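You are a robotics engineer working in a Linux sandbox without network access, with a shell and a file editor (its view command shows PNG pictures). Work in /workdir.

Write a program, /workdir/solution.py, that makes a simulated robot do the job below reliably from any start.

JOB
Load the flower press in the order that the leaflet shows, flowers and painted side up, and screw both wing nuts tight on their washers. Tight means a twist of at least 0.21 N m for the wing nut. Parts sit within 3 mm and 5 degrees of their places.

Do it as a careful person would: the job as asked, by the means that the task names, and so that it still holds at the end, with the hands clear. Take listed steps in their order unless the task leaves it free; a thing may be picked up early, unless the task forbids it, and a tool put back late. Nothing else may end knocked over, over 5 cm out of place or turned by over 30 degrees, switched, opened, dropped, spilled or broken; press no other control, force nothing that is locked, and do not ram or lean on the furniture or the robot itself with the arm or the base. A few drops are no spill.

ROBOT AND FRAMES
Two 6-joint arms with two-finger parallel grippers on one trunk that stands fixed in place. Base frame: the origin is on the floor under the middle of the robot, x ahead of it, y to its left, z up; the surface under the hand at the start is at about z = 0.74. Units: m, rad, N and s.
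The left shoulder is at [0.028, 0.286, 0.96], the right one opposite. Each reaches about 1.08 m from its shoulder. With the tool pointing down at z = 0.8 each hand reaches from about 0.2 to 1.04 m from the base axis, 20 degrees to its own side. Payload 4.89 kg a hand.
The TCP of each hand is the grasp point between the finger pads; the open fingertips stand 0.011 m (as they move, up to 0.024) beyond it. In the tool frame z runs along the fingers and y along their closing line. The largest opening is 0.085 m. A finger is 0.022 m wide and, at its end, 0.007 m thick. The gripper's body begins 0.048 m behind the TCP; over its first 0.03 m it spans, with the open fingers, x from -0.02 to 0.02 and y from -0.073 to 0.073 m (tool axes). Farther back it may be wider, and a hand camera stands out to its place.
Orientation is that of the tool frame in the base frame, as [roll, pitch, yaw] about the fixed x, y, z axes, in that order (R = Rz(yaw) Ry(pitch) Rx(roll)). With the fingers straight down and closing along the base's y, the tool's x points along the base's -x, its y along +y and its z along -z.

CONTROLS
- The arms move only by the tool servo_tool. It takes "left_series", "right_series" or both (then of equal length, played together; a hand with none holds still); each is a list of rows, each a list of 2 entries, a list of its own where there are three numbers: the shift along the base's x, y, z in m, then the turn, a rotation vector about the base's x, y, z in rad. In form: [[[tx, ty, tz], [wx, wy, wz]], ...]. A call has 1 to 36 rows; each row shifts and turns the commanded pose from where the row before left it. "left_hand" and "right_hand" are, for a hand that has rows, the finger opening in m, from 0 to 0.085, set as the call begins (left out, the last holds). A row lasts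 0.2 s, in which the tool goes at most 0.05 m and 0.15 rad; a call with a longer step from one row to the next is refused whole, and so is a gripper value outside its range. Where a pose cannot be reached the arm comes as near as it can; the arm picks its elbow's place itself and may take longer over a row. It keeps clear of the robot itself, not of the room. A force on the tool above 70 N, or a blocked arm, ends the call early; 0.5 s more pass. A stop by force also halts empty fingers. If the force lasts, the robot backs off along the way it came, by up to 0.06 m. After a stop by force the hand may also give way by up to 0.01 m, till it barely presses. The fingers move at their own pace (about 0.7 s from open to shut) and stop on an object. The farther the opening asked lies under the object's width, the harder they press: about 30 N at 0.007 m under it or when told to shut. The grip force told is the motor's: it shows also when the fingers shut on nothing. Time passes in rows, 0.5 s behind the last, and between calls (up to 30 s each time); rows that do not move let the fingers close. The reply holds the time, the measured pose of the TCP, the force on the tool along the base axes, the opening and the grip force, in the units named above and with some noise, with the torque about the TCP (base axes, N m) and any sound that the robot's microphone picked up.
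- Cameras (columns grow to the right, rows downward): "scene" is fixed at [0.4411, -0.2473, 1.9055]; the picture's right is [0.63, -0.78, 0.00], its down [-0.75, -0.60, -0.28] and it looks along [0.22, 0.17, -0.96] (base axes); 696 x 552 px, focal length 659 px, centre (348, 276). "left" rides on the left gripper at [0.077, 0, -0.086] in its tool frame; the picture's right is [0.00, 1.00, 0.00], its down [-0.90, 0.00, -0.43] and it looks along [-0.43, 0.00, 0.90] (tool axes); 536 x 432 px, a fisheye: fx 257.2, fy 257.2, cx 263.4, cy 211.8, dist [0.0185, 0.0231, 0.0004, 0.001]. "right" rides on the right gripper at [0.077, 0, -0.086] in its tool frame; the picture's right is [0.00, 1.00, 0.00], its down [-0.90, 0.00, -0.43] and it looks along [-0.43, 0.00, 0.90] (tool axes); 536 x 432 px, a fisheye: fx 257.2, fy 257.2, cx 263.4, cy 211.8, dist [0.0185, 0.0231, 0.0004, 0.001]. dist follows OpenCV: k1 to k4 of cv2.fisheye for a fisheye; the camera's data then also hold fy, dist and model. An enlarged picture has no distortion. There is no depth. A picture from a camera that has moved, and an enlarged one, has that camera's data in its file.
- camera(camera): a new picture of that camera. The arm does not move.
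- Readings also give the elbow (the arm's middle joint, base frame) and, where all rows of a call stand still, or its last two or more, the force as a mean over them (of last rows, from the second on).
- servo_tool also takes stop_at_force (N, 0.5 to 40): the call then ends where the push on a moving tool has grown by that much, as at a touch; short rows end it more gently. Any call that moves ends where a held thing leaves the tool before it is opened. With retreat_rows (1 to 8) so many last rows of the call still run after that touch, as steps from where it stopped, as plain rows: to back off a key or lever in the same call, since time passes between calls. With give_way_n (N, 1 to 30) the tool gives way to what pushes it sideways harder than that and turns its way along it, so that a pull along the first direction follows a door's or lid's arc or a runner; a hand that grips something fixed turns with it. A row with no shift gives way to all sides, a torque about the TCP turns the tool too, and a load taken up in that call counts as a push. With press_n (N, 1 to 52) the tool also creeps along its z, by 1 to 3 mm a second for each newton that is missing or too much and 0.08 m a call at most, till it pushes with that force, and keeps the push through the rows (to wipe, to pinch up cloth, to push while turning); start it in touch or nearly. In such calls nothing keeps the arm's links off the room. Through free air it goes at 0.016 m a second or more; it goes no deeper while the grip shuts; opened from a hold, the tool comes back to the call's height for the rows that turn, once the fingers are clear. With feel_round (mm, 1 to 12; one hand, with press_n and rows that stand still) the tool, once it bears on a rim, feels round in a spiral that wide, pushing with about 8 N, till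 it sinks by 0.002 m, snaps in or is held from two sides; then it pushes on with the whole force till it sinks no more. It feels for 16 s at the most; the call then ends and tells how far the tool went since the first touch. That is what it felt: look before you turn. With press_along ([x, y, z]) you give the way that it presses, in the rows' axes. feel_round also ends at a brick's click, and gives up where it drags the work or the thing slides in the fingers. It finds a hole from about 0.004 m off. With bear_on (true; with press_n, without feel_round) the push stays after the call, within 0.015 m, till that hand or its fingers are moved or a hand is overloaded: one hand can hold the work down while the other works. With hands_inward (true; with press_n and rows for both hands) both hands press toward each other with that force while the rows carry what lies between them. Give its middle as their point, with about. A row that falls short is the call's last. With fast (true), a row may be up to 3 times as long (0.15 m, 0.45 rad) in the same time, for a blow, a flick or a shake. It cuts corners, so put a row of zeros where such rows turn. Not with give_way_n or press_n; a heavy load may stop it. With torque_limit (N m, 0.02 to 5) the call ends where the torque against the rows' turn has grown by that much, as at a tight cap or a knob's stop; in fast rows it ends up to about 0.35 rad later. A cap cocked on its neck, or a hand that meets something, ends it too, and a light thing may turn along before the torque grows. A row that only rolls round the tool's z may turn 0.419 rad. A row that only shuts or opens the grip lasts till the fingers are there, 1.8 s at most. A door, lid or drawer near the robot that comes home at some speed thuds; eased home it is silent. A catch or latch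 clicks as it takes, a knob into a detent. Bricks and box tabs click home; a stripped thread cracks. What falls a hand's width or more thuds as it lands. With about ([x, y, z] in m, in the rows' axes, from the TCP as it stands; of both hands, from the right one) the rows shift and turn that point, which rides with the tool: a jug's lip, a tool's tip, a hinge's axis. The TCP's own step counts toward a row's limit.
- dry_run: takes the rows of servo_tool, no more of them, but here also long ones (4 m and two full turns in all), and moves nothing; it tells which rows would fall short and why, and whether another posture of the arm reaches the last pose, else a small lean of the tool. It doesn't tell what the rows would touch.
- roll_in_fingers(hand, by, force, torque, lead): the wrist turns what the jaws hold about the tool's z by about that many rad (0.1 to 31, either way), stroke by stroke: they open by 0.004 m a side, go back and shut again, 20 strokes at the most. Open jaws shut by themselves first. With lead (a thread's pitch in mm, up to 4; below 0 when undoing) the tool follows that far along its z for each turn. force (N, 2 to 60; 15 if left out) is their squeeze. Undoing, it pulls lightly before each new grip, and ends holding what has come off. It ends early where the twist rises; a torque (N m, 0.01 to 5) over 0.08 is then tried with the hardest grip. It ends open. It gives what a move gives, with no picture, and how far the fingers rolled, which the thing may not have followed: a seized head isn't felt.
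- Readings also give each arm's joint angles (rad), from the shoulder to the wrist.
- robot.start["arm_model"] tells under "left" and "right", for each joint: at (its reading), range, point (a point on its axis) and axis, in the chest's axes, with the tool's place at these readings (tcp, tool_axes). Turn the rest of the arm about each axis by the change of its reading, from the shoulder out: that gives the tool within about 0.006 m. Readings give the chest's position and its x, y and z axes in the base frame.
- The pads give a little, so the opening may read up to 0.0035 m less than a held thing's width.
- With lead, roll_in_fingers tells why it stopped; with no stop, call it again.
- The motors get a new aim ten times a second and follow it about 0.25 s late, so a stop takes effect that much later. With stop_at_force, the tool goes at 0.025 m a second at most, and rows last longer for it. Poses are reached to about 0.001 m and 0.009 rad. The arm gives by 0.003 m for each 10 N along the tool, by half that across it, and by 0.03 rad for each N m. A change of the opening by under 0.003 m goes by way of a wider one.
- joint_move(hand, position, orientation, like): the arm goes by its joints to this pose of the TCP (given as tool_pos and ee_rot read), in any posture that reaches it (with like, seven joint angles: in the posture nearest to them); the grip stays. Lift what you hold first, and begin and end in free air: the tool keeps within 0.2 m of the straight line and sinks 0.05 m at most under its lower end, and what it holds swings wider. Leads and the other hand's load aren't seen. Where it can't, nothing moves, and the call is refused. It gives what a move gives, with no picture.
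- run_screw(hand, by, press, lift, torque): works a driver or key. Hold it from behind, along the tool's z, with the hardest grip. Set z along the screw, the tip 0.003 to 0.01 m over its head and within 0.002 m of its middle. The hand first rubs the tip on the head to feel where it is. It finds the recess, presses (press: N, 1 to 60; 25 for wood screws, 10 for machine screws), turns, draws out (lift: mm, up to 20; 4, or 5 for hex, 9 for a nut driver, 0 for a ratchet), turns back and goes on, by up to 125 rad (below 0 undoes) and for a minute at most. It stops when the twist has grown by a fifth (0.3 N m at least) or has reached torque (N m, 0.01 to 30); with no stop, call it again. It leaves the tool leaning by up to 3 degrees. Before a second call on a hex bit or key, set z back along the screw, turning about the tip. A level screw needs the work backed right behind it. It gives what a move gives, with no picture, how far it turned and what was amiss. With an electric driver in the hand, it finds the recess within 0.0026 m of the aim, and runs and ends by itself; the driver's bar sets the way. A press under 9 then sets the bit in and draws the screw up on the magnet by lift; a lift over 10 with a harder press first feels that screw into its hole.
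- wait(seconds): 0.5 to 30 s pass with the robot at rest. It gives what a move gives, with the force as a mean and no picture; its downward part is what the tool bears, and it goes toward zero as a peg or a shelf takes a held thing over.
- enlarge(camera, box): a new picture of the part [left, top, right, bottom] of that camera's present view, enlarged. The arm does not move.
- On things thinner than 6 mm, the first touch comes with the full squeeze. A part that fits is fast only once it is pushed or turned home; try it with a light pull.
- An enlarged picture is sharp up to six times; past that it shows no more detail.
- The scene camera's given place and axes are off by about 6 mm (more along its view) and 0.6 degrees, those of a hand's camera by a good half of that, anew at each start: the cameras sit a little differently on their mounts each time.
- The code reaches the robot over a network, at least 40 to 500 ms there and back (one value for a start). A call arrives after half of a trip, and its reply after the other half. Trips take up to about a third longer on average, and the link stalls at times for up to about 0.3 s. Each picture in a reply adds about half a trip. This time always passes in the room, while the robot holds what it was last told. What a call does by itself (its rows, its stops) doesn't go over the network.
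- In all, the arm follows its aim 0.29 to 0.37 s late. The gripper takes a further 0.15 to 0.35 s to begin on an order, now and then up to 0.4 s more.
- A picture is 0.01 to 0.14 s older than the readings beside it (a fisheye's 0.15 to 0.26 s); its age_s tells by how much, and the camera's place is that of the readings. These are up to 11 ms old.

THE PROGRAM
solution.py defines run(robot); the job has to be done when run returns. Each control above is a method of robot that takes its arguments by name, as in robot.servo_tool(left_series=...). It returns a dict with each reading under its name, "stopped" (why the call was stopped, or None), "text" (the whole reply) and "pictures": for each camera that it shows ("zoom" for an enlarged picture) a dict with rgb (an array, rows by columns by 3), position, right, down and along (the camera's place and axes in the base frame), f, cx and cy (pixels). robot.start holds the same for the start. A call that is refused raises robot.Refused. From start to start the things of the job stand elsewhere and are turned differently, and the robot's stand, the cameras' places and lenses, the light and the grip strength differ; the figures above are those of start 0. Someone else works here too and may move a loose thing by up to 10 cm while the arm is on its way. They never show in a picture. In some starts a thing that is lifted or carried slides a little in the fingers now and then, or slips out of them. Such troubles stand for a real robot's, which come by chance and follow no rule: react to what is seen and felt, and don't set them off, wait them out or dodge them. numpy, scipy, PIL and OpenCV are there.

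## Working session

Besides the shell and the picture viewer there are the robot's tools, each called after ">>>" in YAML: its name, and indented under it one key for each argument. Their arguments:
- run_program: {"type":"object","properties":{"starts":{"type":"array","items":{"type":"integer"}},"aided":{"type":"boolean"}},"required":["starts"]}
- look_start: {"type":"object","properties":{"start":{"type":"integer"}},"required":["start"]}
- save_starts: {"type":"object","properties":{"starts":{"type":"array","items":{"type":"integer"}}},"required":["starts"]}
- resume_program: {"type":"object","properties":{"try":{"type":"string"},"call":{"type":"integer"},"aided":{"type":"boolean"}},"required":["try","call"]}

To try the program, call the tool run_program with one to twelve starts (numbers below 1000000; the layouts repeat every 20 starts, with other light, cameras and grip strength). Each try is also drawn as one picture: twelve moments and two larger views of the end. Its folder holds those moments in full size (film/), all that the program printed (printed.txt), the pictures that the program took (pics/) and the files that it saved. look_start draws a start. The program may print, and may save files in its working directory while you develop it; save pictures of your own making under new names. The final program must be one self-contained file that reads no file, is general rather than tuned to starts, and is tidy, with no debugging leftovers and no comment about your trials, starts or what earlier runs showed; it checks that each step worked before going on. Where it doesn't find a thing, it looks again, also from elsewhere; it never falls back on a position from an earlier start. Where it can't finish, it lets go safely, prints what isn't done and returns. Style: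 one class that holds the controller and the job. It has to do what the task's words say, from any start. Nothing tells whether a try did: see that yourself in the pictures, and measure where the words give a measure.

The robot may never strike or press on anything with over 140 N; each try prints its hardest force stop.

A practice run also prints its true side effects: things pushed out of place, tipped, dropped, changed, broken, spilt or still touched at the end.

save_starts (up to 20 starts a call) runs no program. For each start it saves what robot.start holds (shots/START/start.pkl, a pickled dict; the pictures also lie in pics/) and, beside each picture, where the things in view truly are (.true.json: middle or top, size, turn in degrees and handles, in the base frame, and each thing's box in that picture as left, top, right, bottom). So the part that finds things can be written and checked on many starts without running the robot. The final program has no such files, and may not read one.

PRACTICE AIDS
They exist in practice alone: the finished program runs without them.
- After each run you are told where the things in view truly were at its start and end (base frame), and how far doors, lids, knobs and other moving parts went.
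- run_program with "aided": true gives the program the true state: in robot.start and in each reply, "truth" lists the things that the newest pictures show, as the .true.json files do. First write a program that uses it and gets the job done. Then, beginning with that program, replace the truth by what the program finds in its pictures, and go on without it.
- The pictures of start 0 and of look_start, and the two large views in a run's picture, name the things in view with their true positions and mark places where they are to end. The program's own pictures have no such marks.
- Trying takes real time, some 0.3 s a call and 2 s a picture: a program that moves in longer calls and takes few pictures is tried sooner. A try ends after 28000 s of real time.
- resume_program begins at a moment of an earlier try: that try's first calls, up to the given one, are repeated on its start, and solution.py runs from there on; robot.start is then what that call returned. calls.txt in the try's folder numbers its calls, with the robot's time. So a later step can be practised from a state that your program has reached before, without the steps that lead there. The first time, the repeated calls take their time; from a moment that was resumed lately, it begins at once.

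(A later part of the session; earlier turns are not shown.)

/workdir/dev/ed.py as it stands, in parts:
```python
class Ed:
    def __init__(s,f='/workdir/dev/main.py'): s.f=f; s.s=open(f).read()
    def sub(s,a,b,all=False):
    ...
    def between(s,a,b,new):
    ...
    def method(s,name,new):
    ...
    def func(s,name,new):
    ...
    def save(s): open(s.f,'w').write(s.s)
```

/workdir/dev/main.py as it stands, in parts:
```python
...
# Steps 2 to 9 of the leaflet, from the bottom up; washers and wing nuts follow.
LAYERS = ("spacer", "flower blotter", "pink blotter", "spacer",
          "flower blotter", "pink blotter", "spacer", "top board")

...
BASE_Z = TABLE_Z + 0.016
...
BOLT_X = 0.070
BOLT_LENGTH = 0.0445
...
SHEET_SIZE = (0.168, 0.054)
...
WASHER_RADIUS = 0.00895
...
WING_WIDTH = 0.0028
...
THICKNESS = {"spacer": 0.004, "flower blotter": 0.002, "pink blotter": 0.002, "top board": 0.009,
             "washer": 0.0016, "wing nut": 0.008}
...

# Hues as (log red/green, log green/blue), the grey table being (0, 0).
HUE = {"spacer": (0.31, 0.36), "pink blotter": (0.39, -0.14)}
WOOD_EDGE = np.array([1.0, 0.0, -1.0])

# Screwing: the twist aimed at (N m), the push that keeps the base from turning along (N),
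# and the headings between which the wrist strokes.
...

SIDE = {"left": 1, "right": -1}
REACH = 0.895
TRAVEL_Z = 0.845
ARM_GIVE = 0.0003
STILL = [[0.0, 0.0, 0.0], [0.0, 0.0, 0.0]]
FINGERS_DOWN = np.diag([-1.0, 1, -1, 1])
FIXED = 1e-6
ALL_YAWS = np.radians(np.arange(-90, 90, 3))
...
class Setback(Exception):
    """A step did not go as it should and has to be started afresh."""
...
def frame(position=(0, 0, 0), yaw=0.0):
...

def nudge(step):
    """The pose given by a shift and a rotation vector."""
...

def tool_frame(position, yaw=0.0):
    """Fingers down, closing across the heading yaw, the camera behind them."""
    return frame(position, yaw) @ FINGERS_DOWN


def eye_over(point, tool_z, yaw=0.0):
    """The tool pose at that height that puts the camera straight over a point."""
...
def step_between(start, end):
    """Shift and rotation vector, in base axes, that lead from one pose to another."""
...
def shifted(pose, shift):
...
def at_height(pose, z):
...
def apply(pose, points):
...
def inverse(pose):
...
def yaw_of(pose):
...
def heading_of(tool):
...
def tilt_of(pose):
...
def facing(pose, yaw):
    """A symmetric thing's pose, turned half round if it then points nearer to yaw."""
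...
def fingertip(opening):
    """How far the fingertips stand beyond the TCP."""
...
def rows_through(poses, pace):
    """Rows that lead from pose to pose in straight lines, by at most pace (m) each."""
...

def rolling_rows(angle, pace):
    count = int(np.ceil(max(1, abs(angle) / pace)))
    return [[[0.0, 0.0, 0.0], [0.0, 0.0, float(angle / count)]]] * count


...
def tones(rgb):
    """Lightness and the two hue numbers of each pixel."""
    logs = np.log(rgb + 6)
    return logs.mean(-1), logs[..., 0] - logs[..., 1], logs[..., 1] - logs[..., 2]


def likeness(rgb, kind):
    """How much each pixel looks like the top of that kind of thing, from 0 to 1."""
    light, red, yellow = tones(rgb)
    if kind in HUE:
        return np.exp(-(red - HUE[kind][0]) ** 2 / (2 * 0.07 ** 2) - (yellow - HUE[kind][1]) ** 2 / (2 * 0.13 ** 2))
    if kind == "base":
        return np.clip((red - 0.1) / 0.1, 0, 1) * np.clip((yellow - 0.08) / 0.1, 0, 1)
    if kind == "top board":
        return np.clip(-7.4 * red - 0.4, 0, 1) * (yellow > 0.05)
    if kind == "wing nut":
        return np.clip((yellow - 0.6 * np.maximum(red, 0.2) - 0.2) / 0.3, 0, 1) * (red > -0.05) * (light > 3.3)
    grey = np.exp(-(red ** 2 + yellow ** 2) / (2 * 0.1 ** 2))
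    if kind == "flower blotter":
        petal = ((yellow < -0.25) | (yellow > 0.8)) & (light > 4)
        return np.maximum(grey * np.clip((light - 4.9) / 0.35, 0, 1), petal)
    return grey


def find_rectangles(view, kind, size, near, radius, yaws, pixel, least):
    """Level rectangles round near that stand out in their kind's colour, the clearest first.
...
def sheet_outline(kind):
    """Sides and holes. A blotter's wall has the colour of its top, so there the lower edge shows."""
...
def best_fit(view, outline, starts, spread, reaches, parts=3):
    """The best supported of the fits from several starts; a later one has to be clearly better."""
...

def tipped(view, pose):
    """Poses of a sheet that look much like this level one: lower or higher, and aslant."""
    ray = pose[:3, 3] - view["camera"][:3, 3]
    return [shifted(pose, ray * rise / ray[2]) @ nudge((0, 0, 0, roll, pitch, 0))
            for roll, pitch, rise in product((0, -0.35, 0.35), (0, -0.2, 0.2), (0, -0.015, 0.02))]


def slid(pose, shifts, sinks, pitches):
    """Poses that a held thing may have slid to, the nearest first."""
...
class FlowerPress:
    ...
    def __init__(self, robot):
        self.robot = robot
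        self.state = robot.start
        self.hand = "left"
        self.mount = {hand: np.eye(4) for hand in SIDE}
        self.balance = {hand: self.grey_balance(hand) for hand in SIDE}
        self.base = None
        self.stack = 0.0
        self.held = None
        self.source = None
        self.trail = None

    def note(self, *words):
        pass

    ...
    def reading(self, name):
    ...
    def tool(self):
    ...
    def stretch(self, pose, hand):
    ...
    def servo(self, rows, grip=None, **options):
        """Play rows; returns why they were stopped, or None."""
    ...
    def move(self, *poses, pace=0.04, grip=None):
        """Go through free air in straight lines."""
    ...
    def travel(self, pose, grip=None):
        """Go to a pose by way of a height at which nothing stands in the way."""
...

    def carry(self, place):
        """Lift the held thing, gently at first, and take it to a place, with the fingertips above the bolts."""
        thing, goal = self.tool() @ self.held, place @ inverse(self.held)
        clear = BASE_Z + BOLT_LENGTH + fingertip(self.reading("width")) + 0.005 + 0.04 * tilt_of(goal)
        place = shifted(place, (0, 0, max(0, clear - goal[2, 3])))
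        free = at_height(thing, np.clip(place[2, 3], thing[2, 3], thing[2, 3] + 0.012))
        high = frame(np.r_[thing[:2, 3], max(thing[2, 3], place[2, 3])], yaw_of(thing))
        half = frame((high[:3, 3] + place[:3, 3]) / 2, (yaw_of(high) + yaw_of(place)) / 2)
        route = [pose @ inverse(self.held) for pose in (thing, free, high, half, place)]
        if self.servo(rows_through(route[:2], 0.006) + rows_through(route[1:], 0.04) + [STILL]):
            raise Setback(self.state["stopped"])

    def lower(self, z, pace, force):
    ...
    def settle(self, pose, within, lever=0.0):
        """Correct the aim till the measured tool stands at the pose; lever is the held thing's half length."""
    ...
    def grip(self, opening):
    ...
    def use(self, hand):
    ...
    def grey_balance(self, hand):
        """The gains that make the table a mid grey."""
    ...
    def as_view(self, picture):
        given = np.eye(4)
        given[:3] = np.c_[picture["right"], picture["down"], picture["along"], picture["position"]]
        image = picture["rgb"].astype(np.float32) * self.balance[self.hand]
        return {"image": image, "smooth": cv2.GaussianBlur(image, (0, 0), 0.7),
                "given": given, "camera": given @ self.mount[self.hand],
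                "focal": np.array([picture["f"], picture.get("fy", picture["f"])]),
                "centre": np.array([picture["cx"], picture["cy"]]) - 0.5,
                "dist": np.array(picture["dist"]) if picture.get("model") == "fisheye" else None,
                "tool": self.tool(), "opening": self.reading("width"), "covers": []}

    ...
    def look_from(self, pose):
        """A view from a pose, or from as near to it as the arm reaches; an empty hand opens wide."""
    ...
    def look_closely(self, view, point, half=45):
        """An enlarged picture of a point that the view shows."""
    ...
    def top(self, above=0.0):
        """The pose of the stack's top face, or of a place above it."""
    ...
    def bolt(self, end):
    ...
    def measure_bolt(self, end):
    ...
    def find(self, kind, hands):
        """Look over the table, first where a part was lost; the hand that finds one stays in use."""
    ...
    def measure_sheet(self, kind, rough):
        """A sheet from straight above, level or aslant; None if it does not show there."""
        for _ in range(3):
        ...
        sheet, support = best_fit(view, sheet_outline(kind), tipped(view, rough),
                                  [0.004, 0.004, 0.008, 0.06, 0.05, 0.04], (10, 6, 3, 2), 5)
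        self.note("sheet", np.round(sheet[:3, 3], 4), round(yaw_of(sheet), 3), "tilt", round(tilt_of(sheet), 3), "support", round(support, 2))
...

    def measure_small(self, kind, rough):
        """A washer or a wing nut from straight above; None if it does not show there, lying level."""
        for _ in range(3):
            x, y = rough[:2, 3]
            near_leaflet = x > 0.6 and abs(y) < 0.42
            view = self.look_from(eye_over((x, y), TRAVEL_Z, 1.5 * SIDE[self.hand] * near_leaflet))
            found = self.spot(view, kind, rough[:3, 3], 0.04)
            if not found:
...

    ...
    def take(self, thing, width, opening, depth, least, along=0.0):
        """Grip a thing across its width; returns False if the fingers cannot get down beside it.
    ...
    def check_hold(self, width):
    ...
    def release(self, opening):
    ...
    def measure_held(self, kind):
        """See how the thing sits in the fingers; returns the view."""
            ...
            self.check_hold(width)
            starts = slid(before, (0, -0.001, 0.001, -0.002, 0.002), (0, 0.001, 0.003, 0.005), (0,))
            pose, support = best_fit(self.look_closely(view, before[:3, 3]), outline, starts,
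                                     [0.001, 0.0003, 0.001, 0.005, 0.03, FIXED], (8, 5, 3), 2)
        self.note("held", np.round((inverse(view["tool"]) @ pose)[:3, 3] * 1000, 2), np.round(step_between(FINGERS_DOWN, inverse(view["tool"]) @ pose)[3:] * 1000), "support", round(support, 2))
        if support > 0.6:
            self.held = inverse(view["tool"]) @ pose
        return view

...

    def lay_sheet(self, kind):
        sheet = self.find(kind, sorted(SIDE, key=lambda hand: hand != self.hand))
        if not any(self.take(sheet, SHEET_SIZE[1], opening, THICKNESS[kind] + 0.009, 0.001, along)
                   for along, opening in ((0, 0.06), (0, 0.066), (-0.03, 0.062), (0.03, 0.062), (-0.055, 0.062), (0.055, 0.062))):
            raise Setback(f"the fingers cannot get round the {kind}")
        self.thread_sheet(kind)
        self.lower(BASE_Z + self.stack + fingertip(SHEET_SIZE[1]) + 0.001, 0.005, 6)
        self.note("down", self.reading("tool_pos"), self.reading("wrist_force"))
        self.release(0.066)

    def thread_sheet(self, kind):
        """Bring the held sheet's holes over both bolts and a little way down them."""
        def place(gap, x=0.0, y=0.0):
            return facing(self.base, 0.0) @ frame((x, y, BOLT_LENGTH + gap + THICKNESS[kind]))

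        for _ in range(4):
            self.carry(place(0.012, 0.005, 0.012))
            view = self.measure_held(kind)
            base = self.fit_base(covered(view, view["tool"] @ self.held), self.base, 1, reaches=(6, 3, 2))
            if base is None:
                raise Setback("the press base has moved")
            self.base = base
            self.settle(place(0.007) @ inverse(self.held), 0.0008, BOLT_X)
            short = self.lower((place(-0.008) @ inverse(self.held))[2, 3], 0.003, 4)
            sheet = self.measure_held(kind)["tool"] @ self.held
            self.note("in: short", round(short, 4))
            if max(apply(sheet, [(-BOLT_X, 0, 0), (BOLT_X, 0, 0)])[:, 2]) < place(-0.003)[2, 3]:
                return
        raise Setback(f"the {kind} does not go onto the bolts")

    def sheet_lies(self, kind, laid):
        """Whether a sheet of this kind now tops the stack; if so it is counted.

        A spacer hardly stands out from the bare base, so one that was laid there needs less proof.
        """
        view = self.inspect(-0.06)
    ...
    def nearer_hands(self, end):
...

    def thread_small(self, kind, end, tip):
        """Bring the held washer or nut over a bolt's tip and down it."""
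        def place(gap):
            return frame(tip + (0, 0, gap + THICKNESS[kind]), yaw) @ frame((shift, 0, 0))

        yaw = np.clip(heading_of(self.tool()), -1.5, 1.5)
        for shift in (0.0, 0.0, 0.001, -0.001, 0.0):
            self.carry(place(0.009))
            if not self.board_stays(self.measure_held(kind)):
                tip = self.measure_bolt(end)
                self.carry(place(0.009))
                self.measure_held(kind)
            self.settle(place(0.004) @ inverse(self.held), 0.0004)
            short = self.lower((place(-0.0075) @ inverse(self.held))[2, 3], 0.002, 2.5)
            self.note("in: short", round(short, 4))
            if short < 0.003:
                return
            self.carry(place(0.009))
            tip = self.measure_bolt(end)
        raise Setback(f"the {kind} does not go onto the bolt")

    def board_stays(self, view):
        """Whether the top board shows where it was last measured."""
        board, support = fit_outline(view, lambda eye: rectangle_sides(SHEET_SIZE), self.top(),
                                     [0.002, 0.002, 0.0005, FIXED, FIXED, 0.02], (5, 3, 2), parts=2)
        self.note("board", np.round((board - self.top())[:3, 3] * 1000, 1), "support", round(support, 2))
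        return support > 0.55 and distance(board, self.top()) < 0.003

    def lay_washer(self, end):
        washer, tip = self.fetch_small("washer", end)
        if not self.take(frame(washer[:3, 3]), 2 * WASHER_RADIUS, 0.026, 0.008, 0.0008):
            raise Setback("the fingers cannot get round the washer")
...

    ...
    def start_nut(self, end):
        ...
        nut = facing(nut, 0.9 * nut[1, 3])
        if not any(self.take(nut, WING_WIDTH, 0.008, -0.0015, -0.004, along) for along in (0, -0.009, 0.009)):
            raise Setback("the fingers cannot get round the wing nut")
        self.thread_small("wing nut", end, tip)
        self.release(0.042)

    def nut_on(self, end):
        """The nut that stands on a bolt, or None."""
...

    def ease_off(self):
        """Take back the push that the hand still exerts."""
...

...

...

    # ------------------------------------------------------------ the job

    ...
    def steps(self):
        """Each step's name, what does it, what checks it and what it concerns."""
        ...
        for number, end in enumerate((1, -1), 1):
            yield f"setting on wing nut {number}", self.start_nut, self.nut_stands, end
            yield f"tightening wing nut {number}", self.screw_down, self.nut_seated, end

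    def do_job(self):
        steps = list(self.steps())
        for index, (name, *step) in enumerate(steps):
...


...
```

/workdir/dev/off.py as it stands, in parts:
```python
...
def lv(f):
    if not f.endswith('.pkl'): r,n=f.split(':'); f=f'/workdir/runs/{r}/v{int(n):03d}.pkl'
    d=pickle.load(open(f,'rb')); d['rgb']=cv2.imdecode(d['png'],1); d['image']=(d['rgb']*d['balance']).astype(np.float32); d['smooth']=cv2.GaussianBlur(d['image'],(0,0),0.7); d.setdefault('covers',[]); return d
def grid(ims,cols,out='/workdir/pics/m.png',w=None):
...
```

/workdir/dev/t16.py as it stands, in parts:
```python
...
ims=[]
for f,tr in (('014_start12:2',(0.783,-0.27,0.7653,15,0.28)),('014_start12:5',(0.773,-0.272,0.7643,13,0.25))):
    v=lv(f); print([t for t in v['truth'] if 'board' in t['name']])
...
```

View /workdir/pics/m.png

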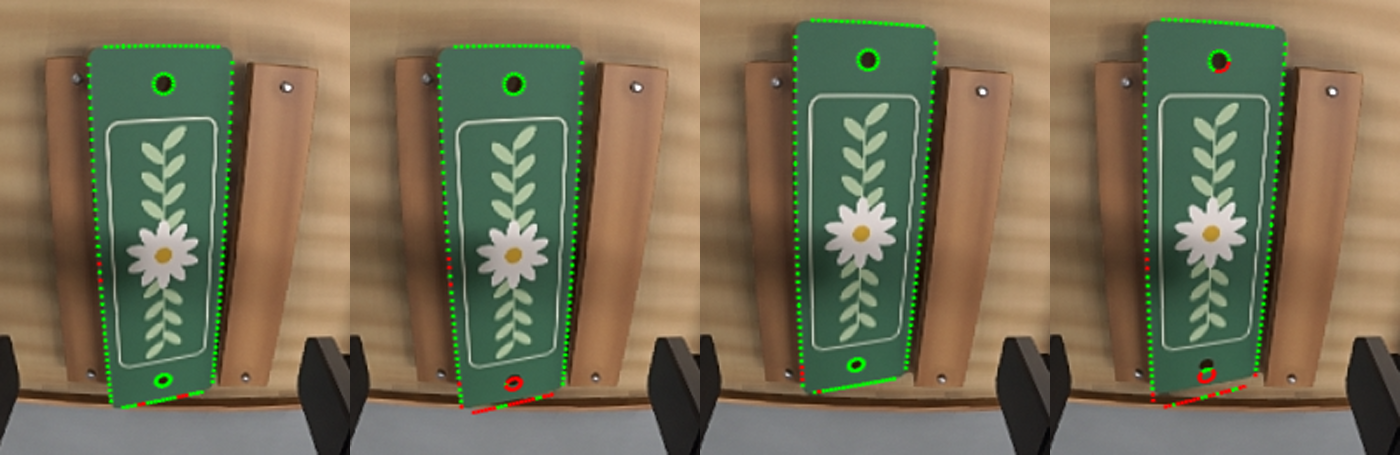

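```bash
cd /workdir/dev; cp main.py main_v3.py; cat > e2.py <<'EOF'
from ed import Ed
e=Ed()
# ---- constants
e.between("# Screwing: the twist", "SIDE = {", '''# Screwing: the twist aimed at (N m), the push that keeps the base from turning along (N), the headings
# between which the wrist strokes, and the openings of the slot that the fingers make for the wings.
TWIST = 0.30
HOLD_DOWN = 22
STROKE_START, STROKE_END = 1.65, -1.65
SLOT_OPEN, SLOT_SHUT = 0.011, 0.0045

''')
e.sub("REACH = 0.895\n","REACH = 0.895\nFAR_SIDE = 0.46\n")
e.sub('''    if kind in HUE:
        return np.exp(-(red - HUE[kind][0]) ** 2 / (2 * 0.07 ** 2) - (yellow - HUE[kind][1]) ** 2 / (2 * 0.13 ** 2))
''','''    if kind == "spacer":
        return np.exp(-(red - 0.31) ** 2 / (2 * 0.07 ** 2) - (yellow - 0.36) ** 2 / (2 * 0.13 ** 2))
    if kind == "pink blotter":
        return np.clip((red - 0.08) / 0.08, 0, 1) * np.clip((0.05 - yellow) / 0.08, 0, 1) * (yellow > -0.35)
''')
e.between("# Hues as (log","WOOD_EDGE","")
e.sub('"""Lightness and the two hue numbers of each pixel."""','"""Lightness, redness and yellowness of each pixel; the grey table has none of the last two."""')
e.func("tipped",'''def tipped(view, pose):
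    """Poses of a sheet that look much like this level one: lower or higher, and aslant."""
    ray = pose[:3, 3] - view["camera"][:3, 3]
    slants = product((0, -0.3, 0.3, -0.65, 0.65), (0, -0.12, 0.12, -0.28, 0.28), (0, -0.008, -0.018, 0.012, 0.025))
    return [shifted(pose, ray * rise / ray[2]) @ nudge((0, 0, 0, roll, pitch, 0)) for roll, pitch, rise in slants]
''')
e.sub("[0.004, 0.004, 0.008, 0.06, 0.05, 0.04], (10, 6, 3, 2), 5)","[0.004, 0.004, 0.008, 0.06, 0.05, 0.04], (7, 5, 3, 2), 5)")
e.sub('''def tool_frame(position, yaw=0.0):''','''def tipping(roll=0.0, pitch=0.0):
    return nudge((0, 0, 0, roll, pitch, 0))


def tool_frame(position, yaw=0.0):''')
e.sub("@ nudge((0, 0, 0, roll, pitch, 0)) for roll, pitch, rise","@ tipping(roll, pitch) for roll, pitch, rise")
# ---- exposure
e.sub("        self.balance = {hand: self.grey_balance(hand) for hand in SIDE}\n","        self.gains = np.ones(3, np.float32)\n        self.balance = {hand: grey_gains(robot.start[\"pictures\"][hand][\"rgb\"]) for hand in SIDE}\n")
e.method("grey_balance","")
e.sub('''def likeness(rgb, kind):''','''def grey_gains(rgb):
    """The gains that make a picture's table a mid grey."""
    rgb = rgb.astype(np.float32)
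    light, red, yellow = tones(rgb)
    grey = (np.abs(red) < 0.15) & (np.abs(yellow) < 0.15) & (light > 4.3)
    height, width = grey.shape
    part = np.s_[:height * 3 // 5, width // 5:-width // 5]
    return (145 / np.median(rgb[part][grey[part]], axis=0)).astype(np.float32)


def exposure(rgb):
    """How much brighter than usual the grey in a picture is."""
    light, red, yellow = tones(rgb[::3, ::3])
    grey = (np.abs(red) < 0.1) & (np.abs(yellow) < 0.1) & (light > 4.4)
    return np.exp(np.median(light[grey])) / 156 if grey.mean() > 0.1 else 1.0


def likeness(rgb, kind):''')
e.sub("        self.gains = np.ones(3, np.float32)\n","")
e.sub('''        image = picture["rgb"].astype(np.float32) * self.balance[self.hand]
''','''        image = picture["rgb"].astype(np.float32) * self.balance[self.hand]
        fisheye = picture.get("model") == "fisheye"
        if fisheye:
            image /= exposure(image)
''')
e.sub('''if picture.get("model") == "fisheye" else None,''','''if fisheye else None,''')
e.sub("        self.trail = None\n\n    def note","        self.trail = None\n        self.fumbles = 0\n\n    def note")
# ---- moving
e.method("carry",'''    def carry(self, place):
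        """Lift the held thing, gently at first, and take it to a place, with the fingertips above the bolts."""
        thing, goal = self.tool() @ self.held, place @ inverse(self.held)
        clear = BASE_Z + BOLT_LENGTH + fingertip(self.reading("width")) + 0.005 + 0.04 * tilt_of(goal)
        place = shifted(place, (0, 0, max(0, clear - goal[2, 3])))
        free = at_height(thing, np.clip(place[2, 3], thing[2, 3], thing[2, 3] + 0.012))
        high = at_height(thing, max(thing[2, 3], place[2, 3] + 0.06 * tilt_of(thing)))
        half = frame((high[:3, 3] + place[:3, 3]) / 2, (yaw_of(high) + yaw_of(place)) / 2)
        route = [pose @ inverse(self.held) for pose in (thing, free, high, half, place)]
        if self.servo(rows_through(route[:2], 0.006) + rows_through(route[1:], 0.04) + [STILL]):
            raise Setback(self.state["stopped"])
''')
e.method("lower",'''    def advance(self, pose, pace, force):
        """Go straight to a pose or to a touch; returns how far above the pose the tool stays."""
        self.servo(rows_through([self.tool(), pose], pace), stop_at_force=force)
        return self.tool()[2, 3] - pose[2, 3]

    def lower(self, z, pace, force):
        return self.advance(at_height(self.tool(), z), pace, force)
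''')
# ---- small things
e.sub('''            near_leaflet = x > 0.6 and abs(y) < 0.42
            view = self.look_from(eye_over((x, y), TRAVEL_Z, 1.5 * SIDE[self.hand] * near_leaflet))
''','''            heading = -1.5 * np.sign(y) if abs(y) > FAR_SIDE else 1.5 * SIDE[self.hand] * (x > 0.6)
            view = self.look_from(eye_over((x, y), TRAVEL_Z, heading))
''')
e.sub('''"""A washer or a wing nut from straight above; None if it does not show there, lying level."""''',
'''"""A washer or a wing nut from straight above, the hand clear of leaflet and wall; None if it does not show."""''')
e.method("take",'''    def take(self, thing, width, opening, depth, least, along=0.0, lean=np.eye(4)):
        """Grip a thing across its width; returns False if the fingers cannot get down beside it.

        The fingertips go depth below its top face, or at least least where they meet something.
        """
        upright = frame(apply(thing, (along, 0, 0))) @ lean @ frame(yaw=yaw_of(thing))
        low, high = np.sort(apply(inverse(upright) @ thing, [(along, -width / 2, 0), (along, width / 2, 0)])[:, 2])
        grasp = upright @ tool_frame((0, 0, low + fingertip(width) - depth))
        above = grasp @ frame((0, 0, low - high - max(depth, 0.008) - 0.004))
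        self.travel(above, grip=opening)
        self.settle(above, 0.0008, 0.04)
        short = self.advance(grasp, 0.003, 3) + fingertip(width) - fingertip(opening)
        self.note("take short", round(short, 4), "along", along, "lean", round(tilt_of(lean), 2))
        if depth - short < least:
            return False
        self.source = self.tool()
        self.grip(max(width - 0.008, 0))
        self.held = inverse(self.source) @ thing
        self.held[1, 3] = 0
        self.note("grip", self.reading("width"), self.reading("grasp_force"), self.reading("wrist_force"), np.round(self.held[:3, 3] * 1000, 2))
        self.fumbles = 0 if self.grips(width) else self.fumbles + 1
        self.check_hold(width)
        return True
''')
e.sub('''            starts = slid(before, (0, -0.001, 0.001, -0.002, 0.002), (0, 0.001, 0.003, 0.005), (0,))
            pose, support = best_fit(self.look_closely(view, before[:3, 3]), outline, starts,
                                     [0.001, 0.0003, 0.001, 0.005, 0.03, FIXED], (8, 5, 3), 2)
''','''            starts = slid(before, (0,), (0, -0.0015, 0.0015, 0.003, 0.0045, 0.006), (0,))
            pose, support = best_fit(self.look_closely(view, before[:3, 3]), outline, starts,
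                                     [FIXED, 0.0003, 0.001, 0.005, FIXED, FIXED], (8, 5, 3), 2)
            pose = pose @ frame((0, -(inverse(before) @ pose)[1, 3], 0))
''')
e.sub('''        if support > 0.6:
            self.held = inverse(view["tool"]) @ pose''','''        if support > (0.6 if kind in LAYERS else 0.4):
            self.held = inverse(view["tool"]) @ pose''')
e.method("lay_sheet",'''    def lay_sheet(self, kind):
        self.pick_sheet(kind)
        self.thread_sheet(kind)
        self.lower(BASE_Z + self.stack + fingertip(SHEET_SIZE[1]) + 0.001, 0.005, 6)
        self.note("down", self.reading("tool_pos"), self.reading("wrist_force"))
        self.release(0.066)

    def pick_sheet(self, kind):
        """Grip a sheet by its middle or, if that is hemmed in, by an end, which may have to be pushed clear."""
        sheet = self.find(kind, sorted(SIDE, key=lambda hand: hand != self.hand))
        most = min(0.6, (THICKNESS[kind] - 0.0008) / 0.007)
        for way in (-1, -1, 1, 1, 1):
            roll = np.clip(np.arcsin(sheet[2, 1]), -most, most)
            aslant = frame(yaw=yaw_of(sheet)) @ tipping(roll) @ frame(yaw=-yaw_of(sheet))
            grips = [(0, aslant), (0, np.eye(4)), (-0.079, np.eye(4)), (0.079, np.eye(4))]
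            for along, lean in grips[self.fumbles % 4:]:
                if self.take(sheet, SHEET_SIZE[1], 0.06, THICKNESS[kind] + 0.009, 0.0003, along, lean):
                    return
            self.push_along(sheet, way)
            sheet = self.measure_sheet(kind, sheet)
            if sheet is None:
                break
        raise Setback(f"the fingers cannot get round the {kind}")

    def push_along(self, sheet, way):
        """Push a sheet a little way along its length, by the high corner of the other end."""
        corner = apply(sheet, (-way * (SHEET_SIZE[0] / 2 + 0.0135), np.sign(sheet[2, 1]) * 0.017, 0))
        start = tool_frame(corner + (0, 0, fingertip(0) - 0.0025), yaw_of(sheet))
        self.travel(shifted(start, (0, 0, 0.012)), 0.0)
        self.settle(shifted(start, (0, 0, 0.01)), 0.0008)
        short = self.advance(start, 0.003, 2)
        self.advance(shifted(self.tool(), way * 0.022 * sheet[:3, 0]), 0.004, 4)
        self.note("pushed", way, round(short, 4), np.round((inverse(start) @ self.tool())[:3, 3], 4), self.reading("wrist_force"))
        self.move(shifted(self.tool(), -way * 0.002 * sheet[:3, 0] + (0, 0, 0.01)))
''')
e.sub('''            self.settle(place(0.007) @ inverse(self.held), 0.0008, BOLT_X)''','''            self.settle(place(0.007) @ inverse(self.held), 0.0008, BOLT_X)''')
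e.method("thread_small",'''    def thread_small(self, kind, end, tip):
        """Bring the held washer or nut over a bolt's tip, feel for the hole and go down the bolt."""
        def place(gap):
            return frame(tip + (0, 0, gap + THICKNESS[kind]), yaw)

        yaw = np.clip(heading_of(self.tool()), -1.5, 1.5)
        for _ in range(4):
            self.carry(place(0.009))
            if not self.board_stays(self.measure_held(kind)):
                tip = self.measure_bolt(end)
                self.carry(place(0.009))
                self.measure_held(kind)
            self.settle(place(0.004) @ inverse(self.held), 0.0006)
            down = place(-0.0075) @ inverse(self.held)
            short = self.lower(down[2, 3], 0.003, 2.5)
            self.note("in: short", round(short, 4))
            if short > 0.0025:
                self.servo([STILL], press_n=3, feel_round=3)
                short = self.tool()[2, 3] - down[2, 3]
                self.note("felt: short", round(short, 4), self.reading("wrist_force"), self.state["text"][:300].replace("\\n", " | "))
            if short < 0.0025:
                return
            self.carry(place(0.009))
            tip = self.measure_bolt(end)
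        raise Setback(f"the {kind} does not go onto the bolt")
''')
e.sub("2 * WASHER_RADIUS, 0.026, 0.008, 0.0008)","2 * WASHER_RADIUS, 0.026, 0.008, 0.0)")
e.sub('''        if not any(self.take(nut, WING_WIDTH, 0.008, -0.0015, -0.004, along) for along in (0, -0.009, 0.009)):
            raise Setback("the fingers cannot get round the wing nut")
''','''        lean = tipping(0.22 * np.sign(nut[1, 3]) * (abs(nut[1, 3]) > FAR_SIDE))
        rise = 0.0015 + 0.005 * tilt_of(lean)
        if not any(self.take(nut, WING_WIDTH, 0.008, -rise, -0.0045, along, lean) for along in (0, -0.009, 0.009)):
            raise Setback("the fingers cannot get round the wing nut")
        self.held[:3, :3] = (tipping(-step_between(FINGERS_DOWN, self.held)[3]) @ self.held)[:3, :3]
''')
e.sub("        self.release(0.042)\n","        self.release(0.02)\n")
e.between("    def ease_off(self):","    # ------------------------------------------------------------ the job",'''    # The nearly shut fingers make a slot for the wings, and their tips bear on the hub.

    def above_seat(self):
        """How far the fingertips stand above the hub of a nut that sits on its washer."""
        return self.tool()[2, 3] - fingertip(0) - self.top(THICKNESS["washer"] + THICKNESS["wing nut"])[2, 3]

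    def leave_wings(self):
        """Rows that take back the push, let the fingers open and lift them off the wings."""
        ease = ARM_GIVE * max(self.reading("wrist_force")[2], 0)
        return rising_row(ease) + [STILL] * 3 + rising_row(0.013)

    def turn_back(self):
        """Set the slot over the wings again, half a turn back."""
        back = rolling_rows(np.pi + 0.15, 0.415)
        if self.servo(self.leave_wings() + back + rising_row(-0.011), SLOT_OPEN):
            raise Setback(self.state["stopped"])

    def twist(self):
        """The torque with which the fingers bear on the nut, as a mean where it matters."""
        readings = [self.reading("wrist_torque")[2]]
        while len(readings) < 5 and np.mean(readings) > TWIST - 0.05:
            self.state = self.robot.wait(seconds=0.5)
            readings.append(self.reading("wrist_torque")[2])
        self.note("twist", readings, round(self.above_seat(), 4), round(heading_of(self.tool()), 2), self.reading("width"), self.reading("wrist_force"))
        return np.mean(readings)

    def screw_down(self, end):
        """Run a nut down in half turns and, once it resists, tighten it in small steps."""
        if self.stretch(self.bolt(end), self.hand) > REACH - 0.03:
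            self.use(self.nearer_hands(end)[0])
        nut = self.nut_on(end)
        if nut is None:
            raise Setback("the wing nut does not stand on its bolt")
        slot = tool_frame(nut[:3, 3] + (0, 0, fingertip(0)), yaw_of(facing(nut, 0.1)))
        self.travel(shifted(slot, (0, 0, 0.016)), SLOT_OPEN)
        self.settle(shifted(slot, (0, 0, 0.014)), 0.0006)
        self.lower(slot[2, 3] - 0.002, 0.004, 2)
        height, twist = self.above_seat(), None
        self.note("height", round(height, 4), self.reading("wrist_force"))
        for _ in range(60):
            if heading_of(self.tool()) < STROKE_END + 0.1:
                self.turn_back()
            if twist is None:
                near = height < 0.002
                stroke = rolling_rows(STROKE_END - heading_of(self.tool()), 0.2 if near else 0.415)
                if self.servo([STILL] + stroke, SLOT_SHUT, press_n=HOLD_DOWN if near else 5, torque_limit=0.15):
                    twist = 0.15
                height = self.above_seat()
                self.note("stroke", round(height, 4), self.reading("tool_pos"), round(heading_of(self.tool()), 2), self.reading("width"), self.reading("wrist_force"), self.reading("wrist_torque"))
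            else:
                step = np.clip((TWIST - twist) / 0.5, 0.08, 0.25)
                self.servo([STILL] + rolling_rows(-step, 0.1) + [STILL], SLOT_SHUT, press_n=HOLD_DOWN, bear_on=True)
                twist, height = self.twist(), self.above_seat()
                if twist >= TWIST:
                    break
            if not -0.003 < height < 0.009:
                raise Setback("the fingers are not on the wing nut's hub")
        else:
            raise Setback("the wing nut does not get tight")
        self.servo(self.leave_wings(), SLOT_OPEN)
        if height > 0.002:
            raise Setback("the wing nut binds above its washer")

''')
e.sub('''def rolling_rows(angle, pace):''','''def rising_row(rise):
    return [[[0.0, 0.0, float(rise)], [0.0, 0.0, 0.0]]]


def rolling_rows(angle, pace):''')
e.between('''            yield f"setting on wing nut {number}"''',"\n    def do_job",'''            yield f"setting on wing nut {number}", self.start_nut, self.nut_stands, end
        for name, end in (("tightening wing nut 2", -1), ("tightening wing nut 1", 1), ("checking wing nut 2", -1)):
            yield name, self.screw_down, lambda end, done: done, end
''')
e.save()
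EOF
python3 e2.py; python3 -m py_compile main.py; grep -n "HUE\|WING_PLAY\|nut_seated" main.py
python3 - <<'EOF'
s=open('/workdir/dev/off.py').read()
s=s.replace("d['smooth']=cv2","d['image']=d['image']/(exposure(d['image']) if d['dist'] is not None else 1); d['image']=d['image'].astype(np.float32); d['smooth']=cv2")
open('/workdir/dev/off.py','w').write(s)
import sys; sys.path.insert(0,'/workdir/dev')
from off import *
print(tipping(0.22*-1)@np.array([0,0,1,0]))
for f,tr in (('014_start12:2',(0.783,-0.27)),('014_start12:5',(0.773,-0.272))):
    v=lv(f); rough=next(find_rectangles(v,'top board',SHEET_SIZE,np.array([tr[0],tr[1],0.7705]),0.04,ALL_YAWS,0.002,0.15))[0]
    t=time.time(); p,s=best_fit(v,sheet_outline('top board'),tipped(v,rough),[0.004, 0.004, 0.008, 0.06, 0.05, 0.04], (7,5, 3, 2),5); print(p[:3,3],tilt_of(p),s,time.time()-t)
for f in ('011_start5:45','011_start5:47'):
    v=lv(f); print([round(c,2) for p,c in islice(find_rectangles(v,'pink blotter',SHEET_SIZE,np.array([.6,-.3,0.7635]),0.36,ALL_YAWS,0.002,0.15),3)], v['image'].dtype)
EOF
```

```text
[0.     0.2182 0.9759 0.    ]
[ 0.7827 -0.269   0.7644] 0.2833308489340963 0.9401858304297329 0.40096449851989746
[ 0.7723 -0.2713  0.7634] 0.29729055451886127 0.983933410762679 0.030637741088867188
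[0.87, 0.2, 0.2] float32
[0.89, 0.21, 0.2] float32
```

```bash
cd /workdir; ls dev; wc -l dev/main.py
```

```text
__pycache__
base.py
build.sh
col.py
e1.py
e2.py
e3.py
ed.py
hooks.py
lay.py
leaf.py
main.py
main_v1.py
main_v2.py
main_v3.py
mont.py
off.py
show.py
t1.py
t10.py
t11.py
t12.py
t13.py
t14.py
t15.py
t16.py
t2.py
t3.py
t4.py
t5.py
t6.py
t7.py
t8.py
t9.py
v0.py
x.pkl
x1.py
x2.py
x3.py
x4.py
x5.py
xb.pkl
1113 dev/main.py
```

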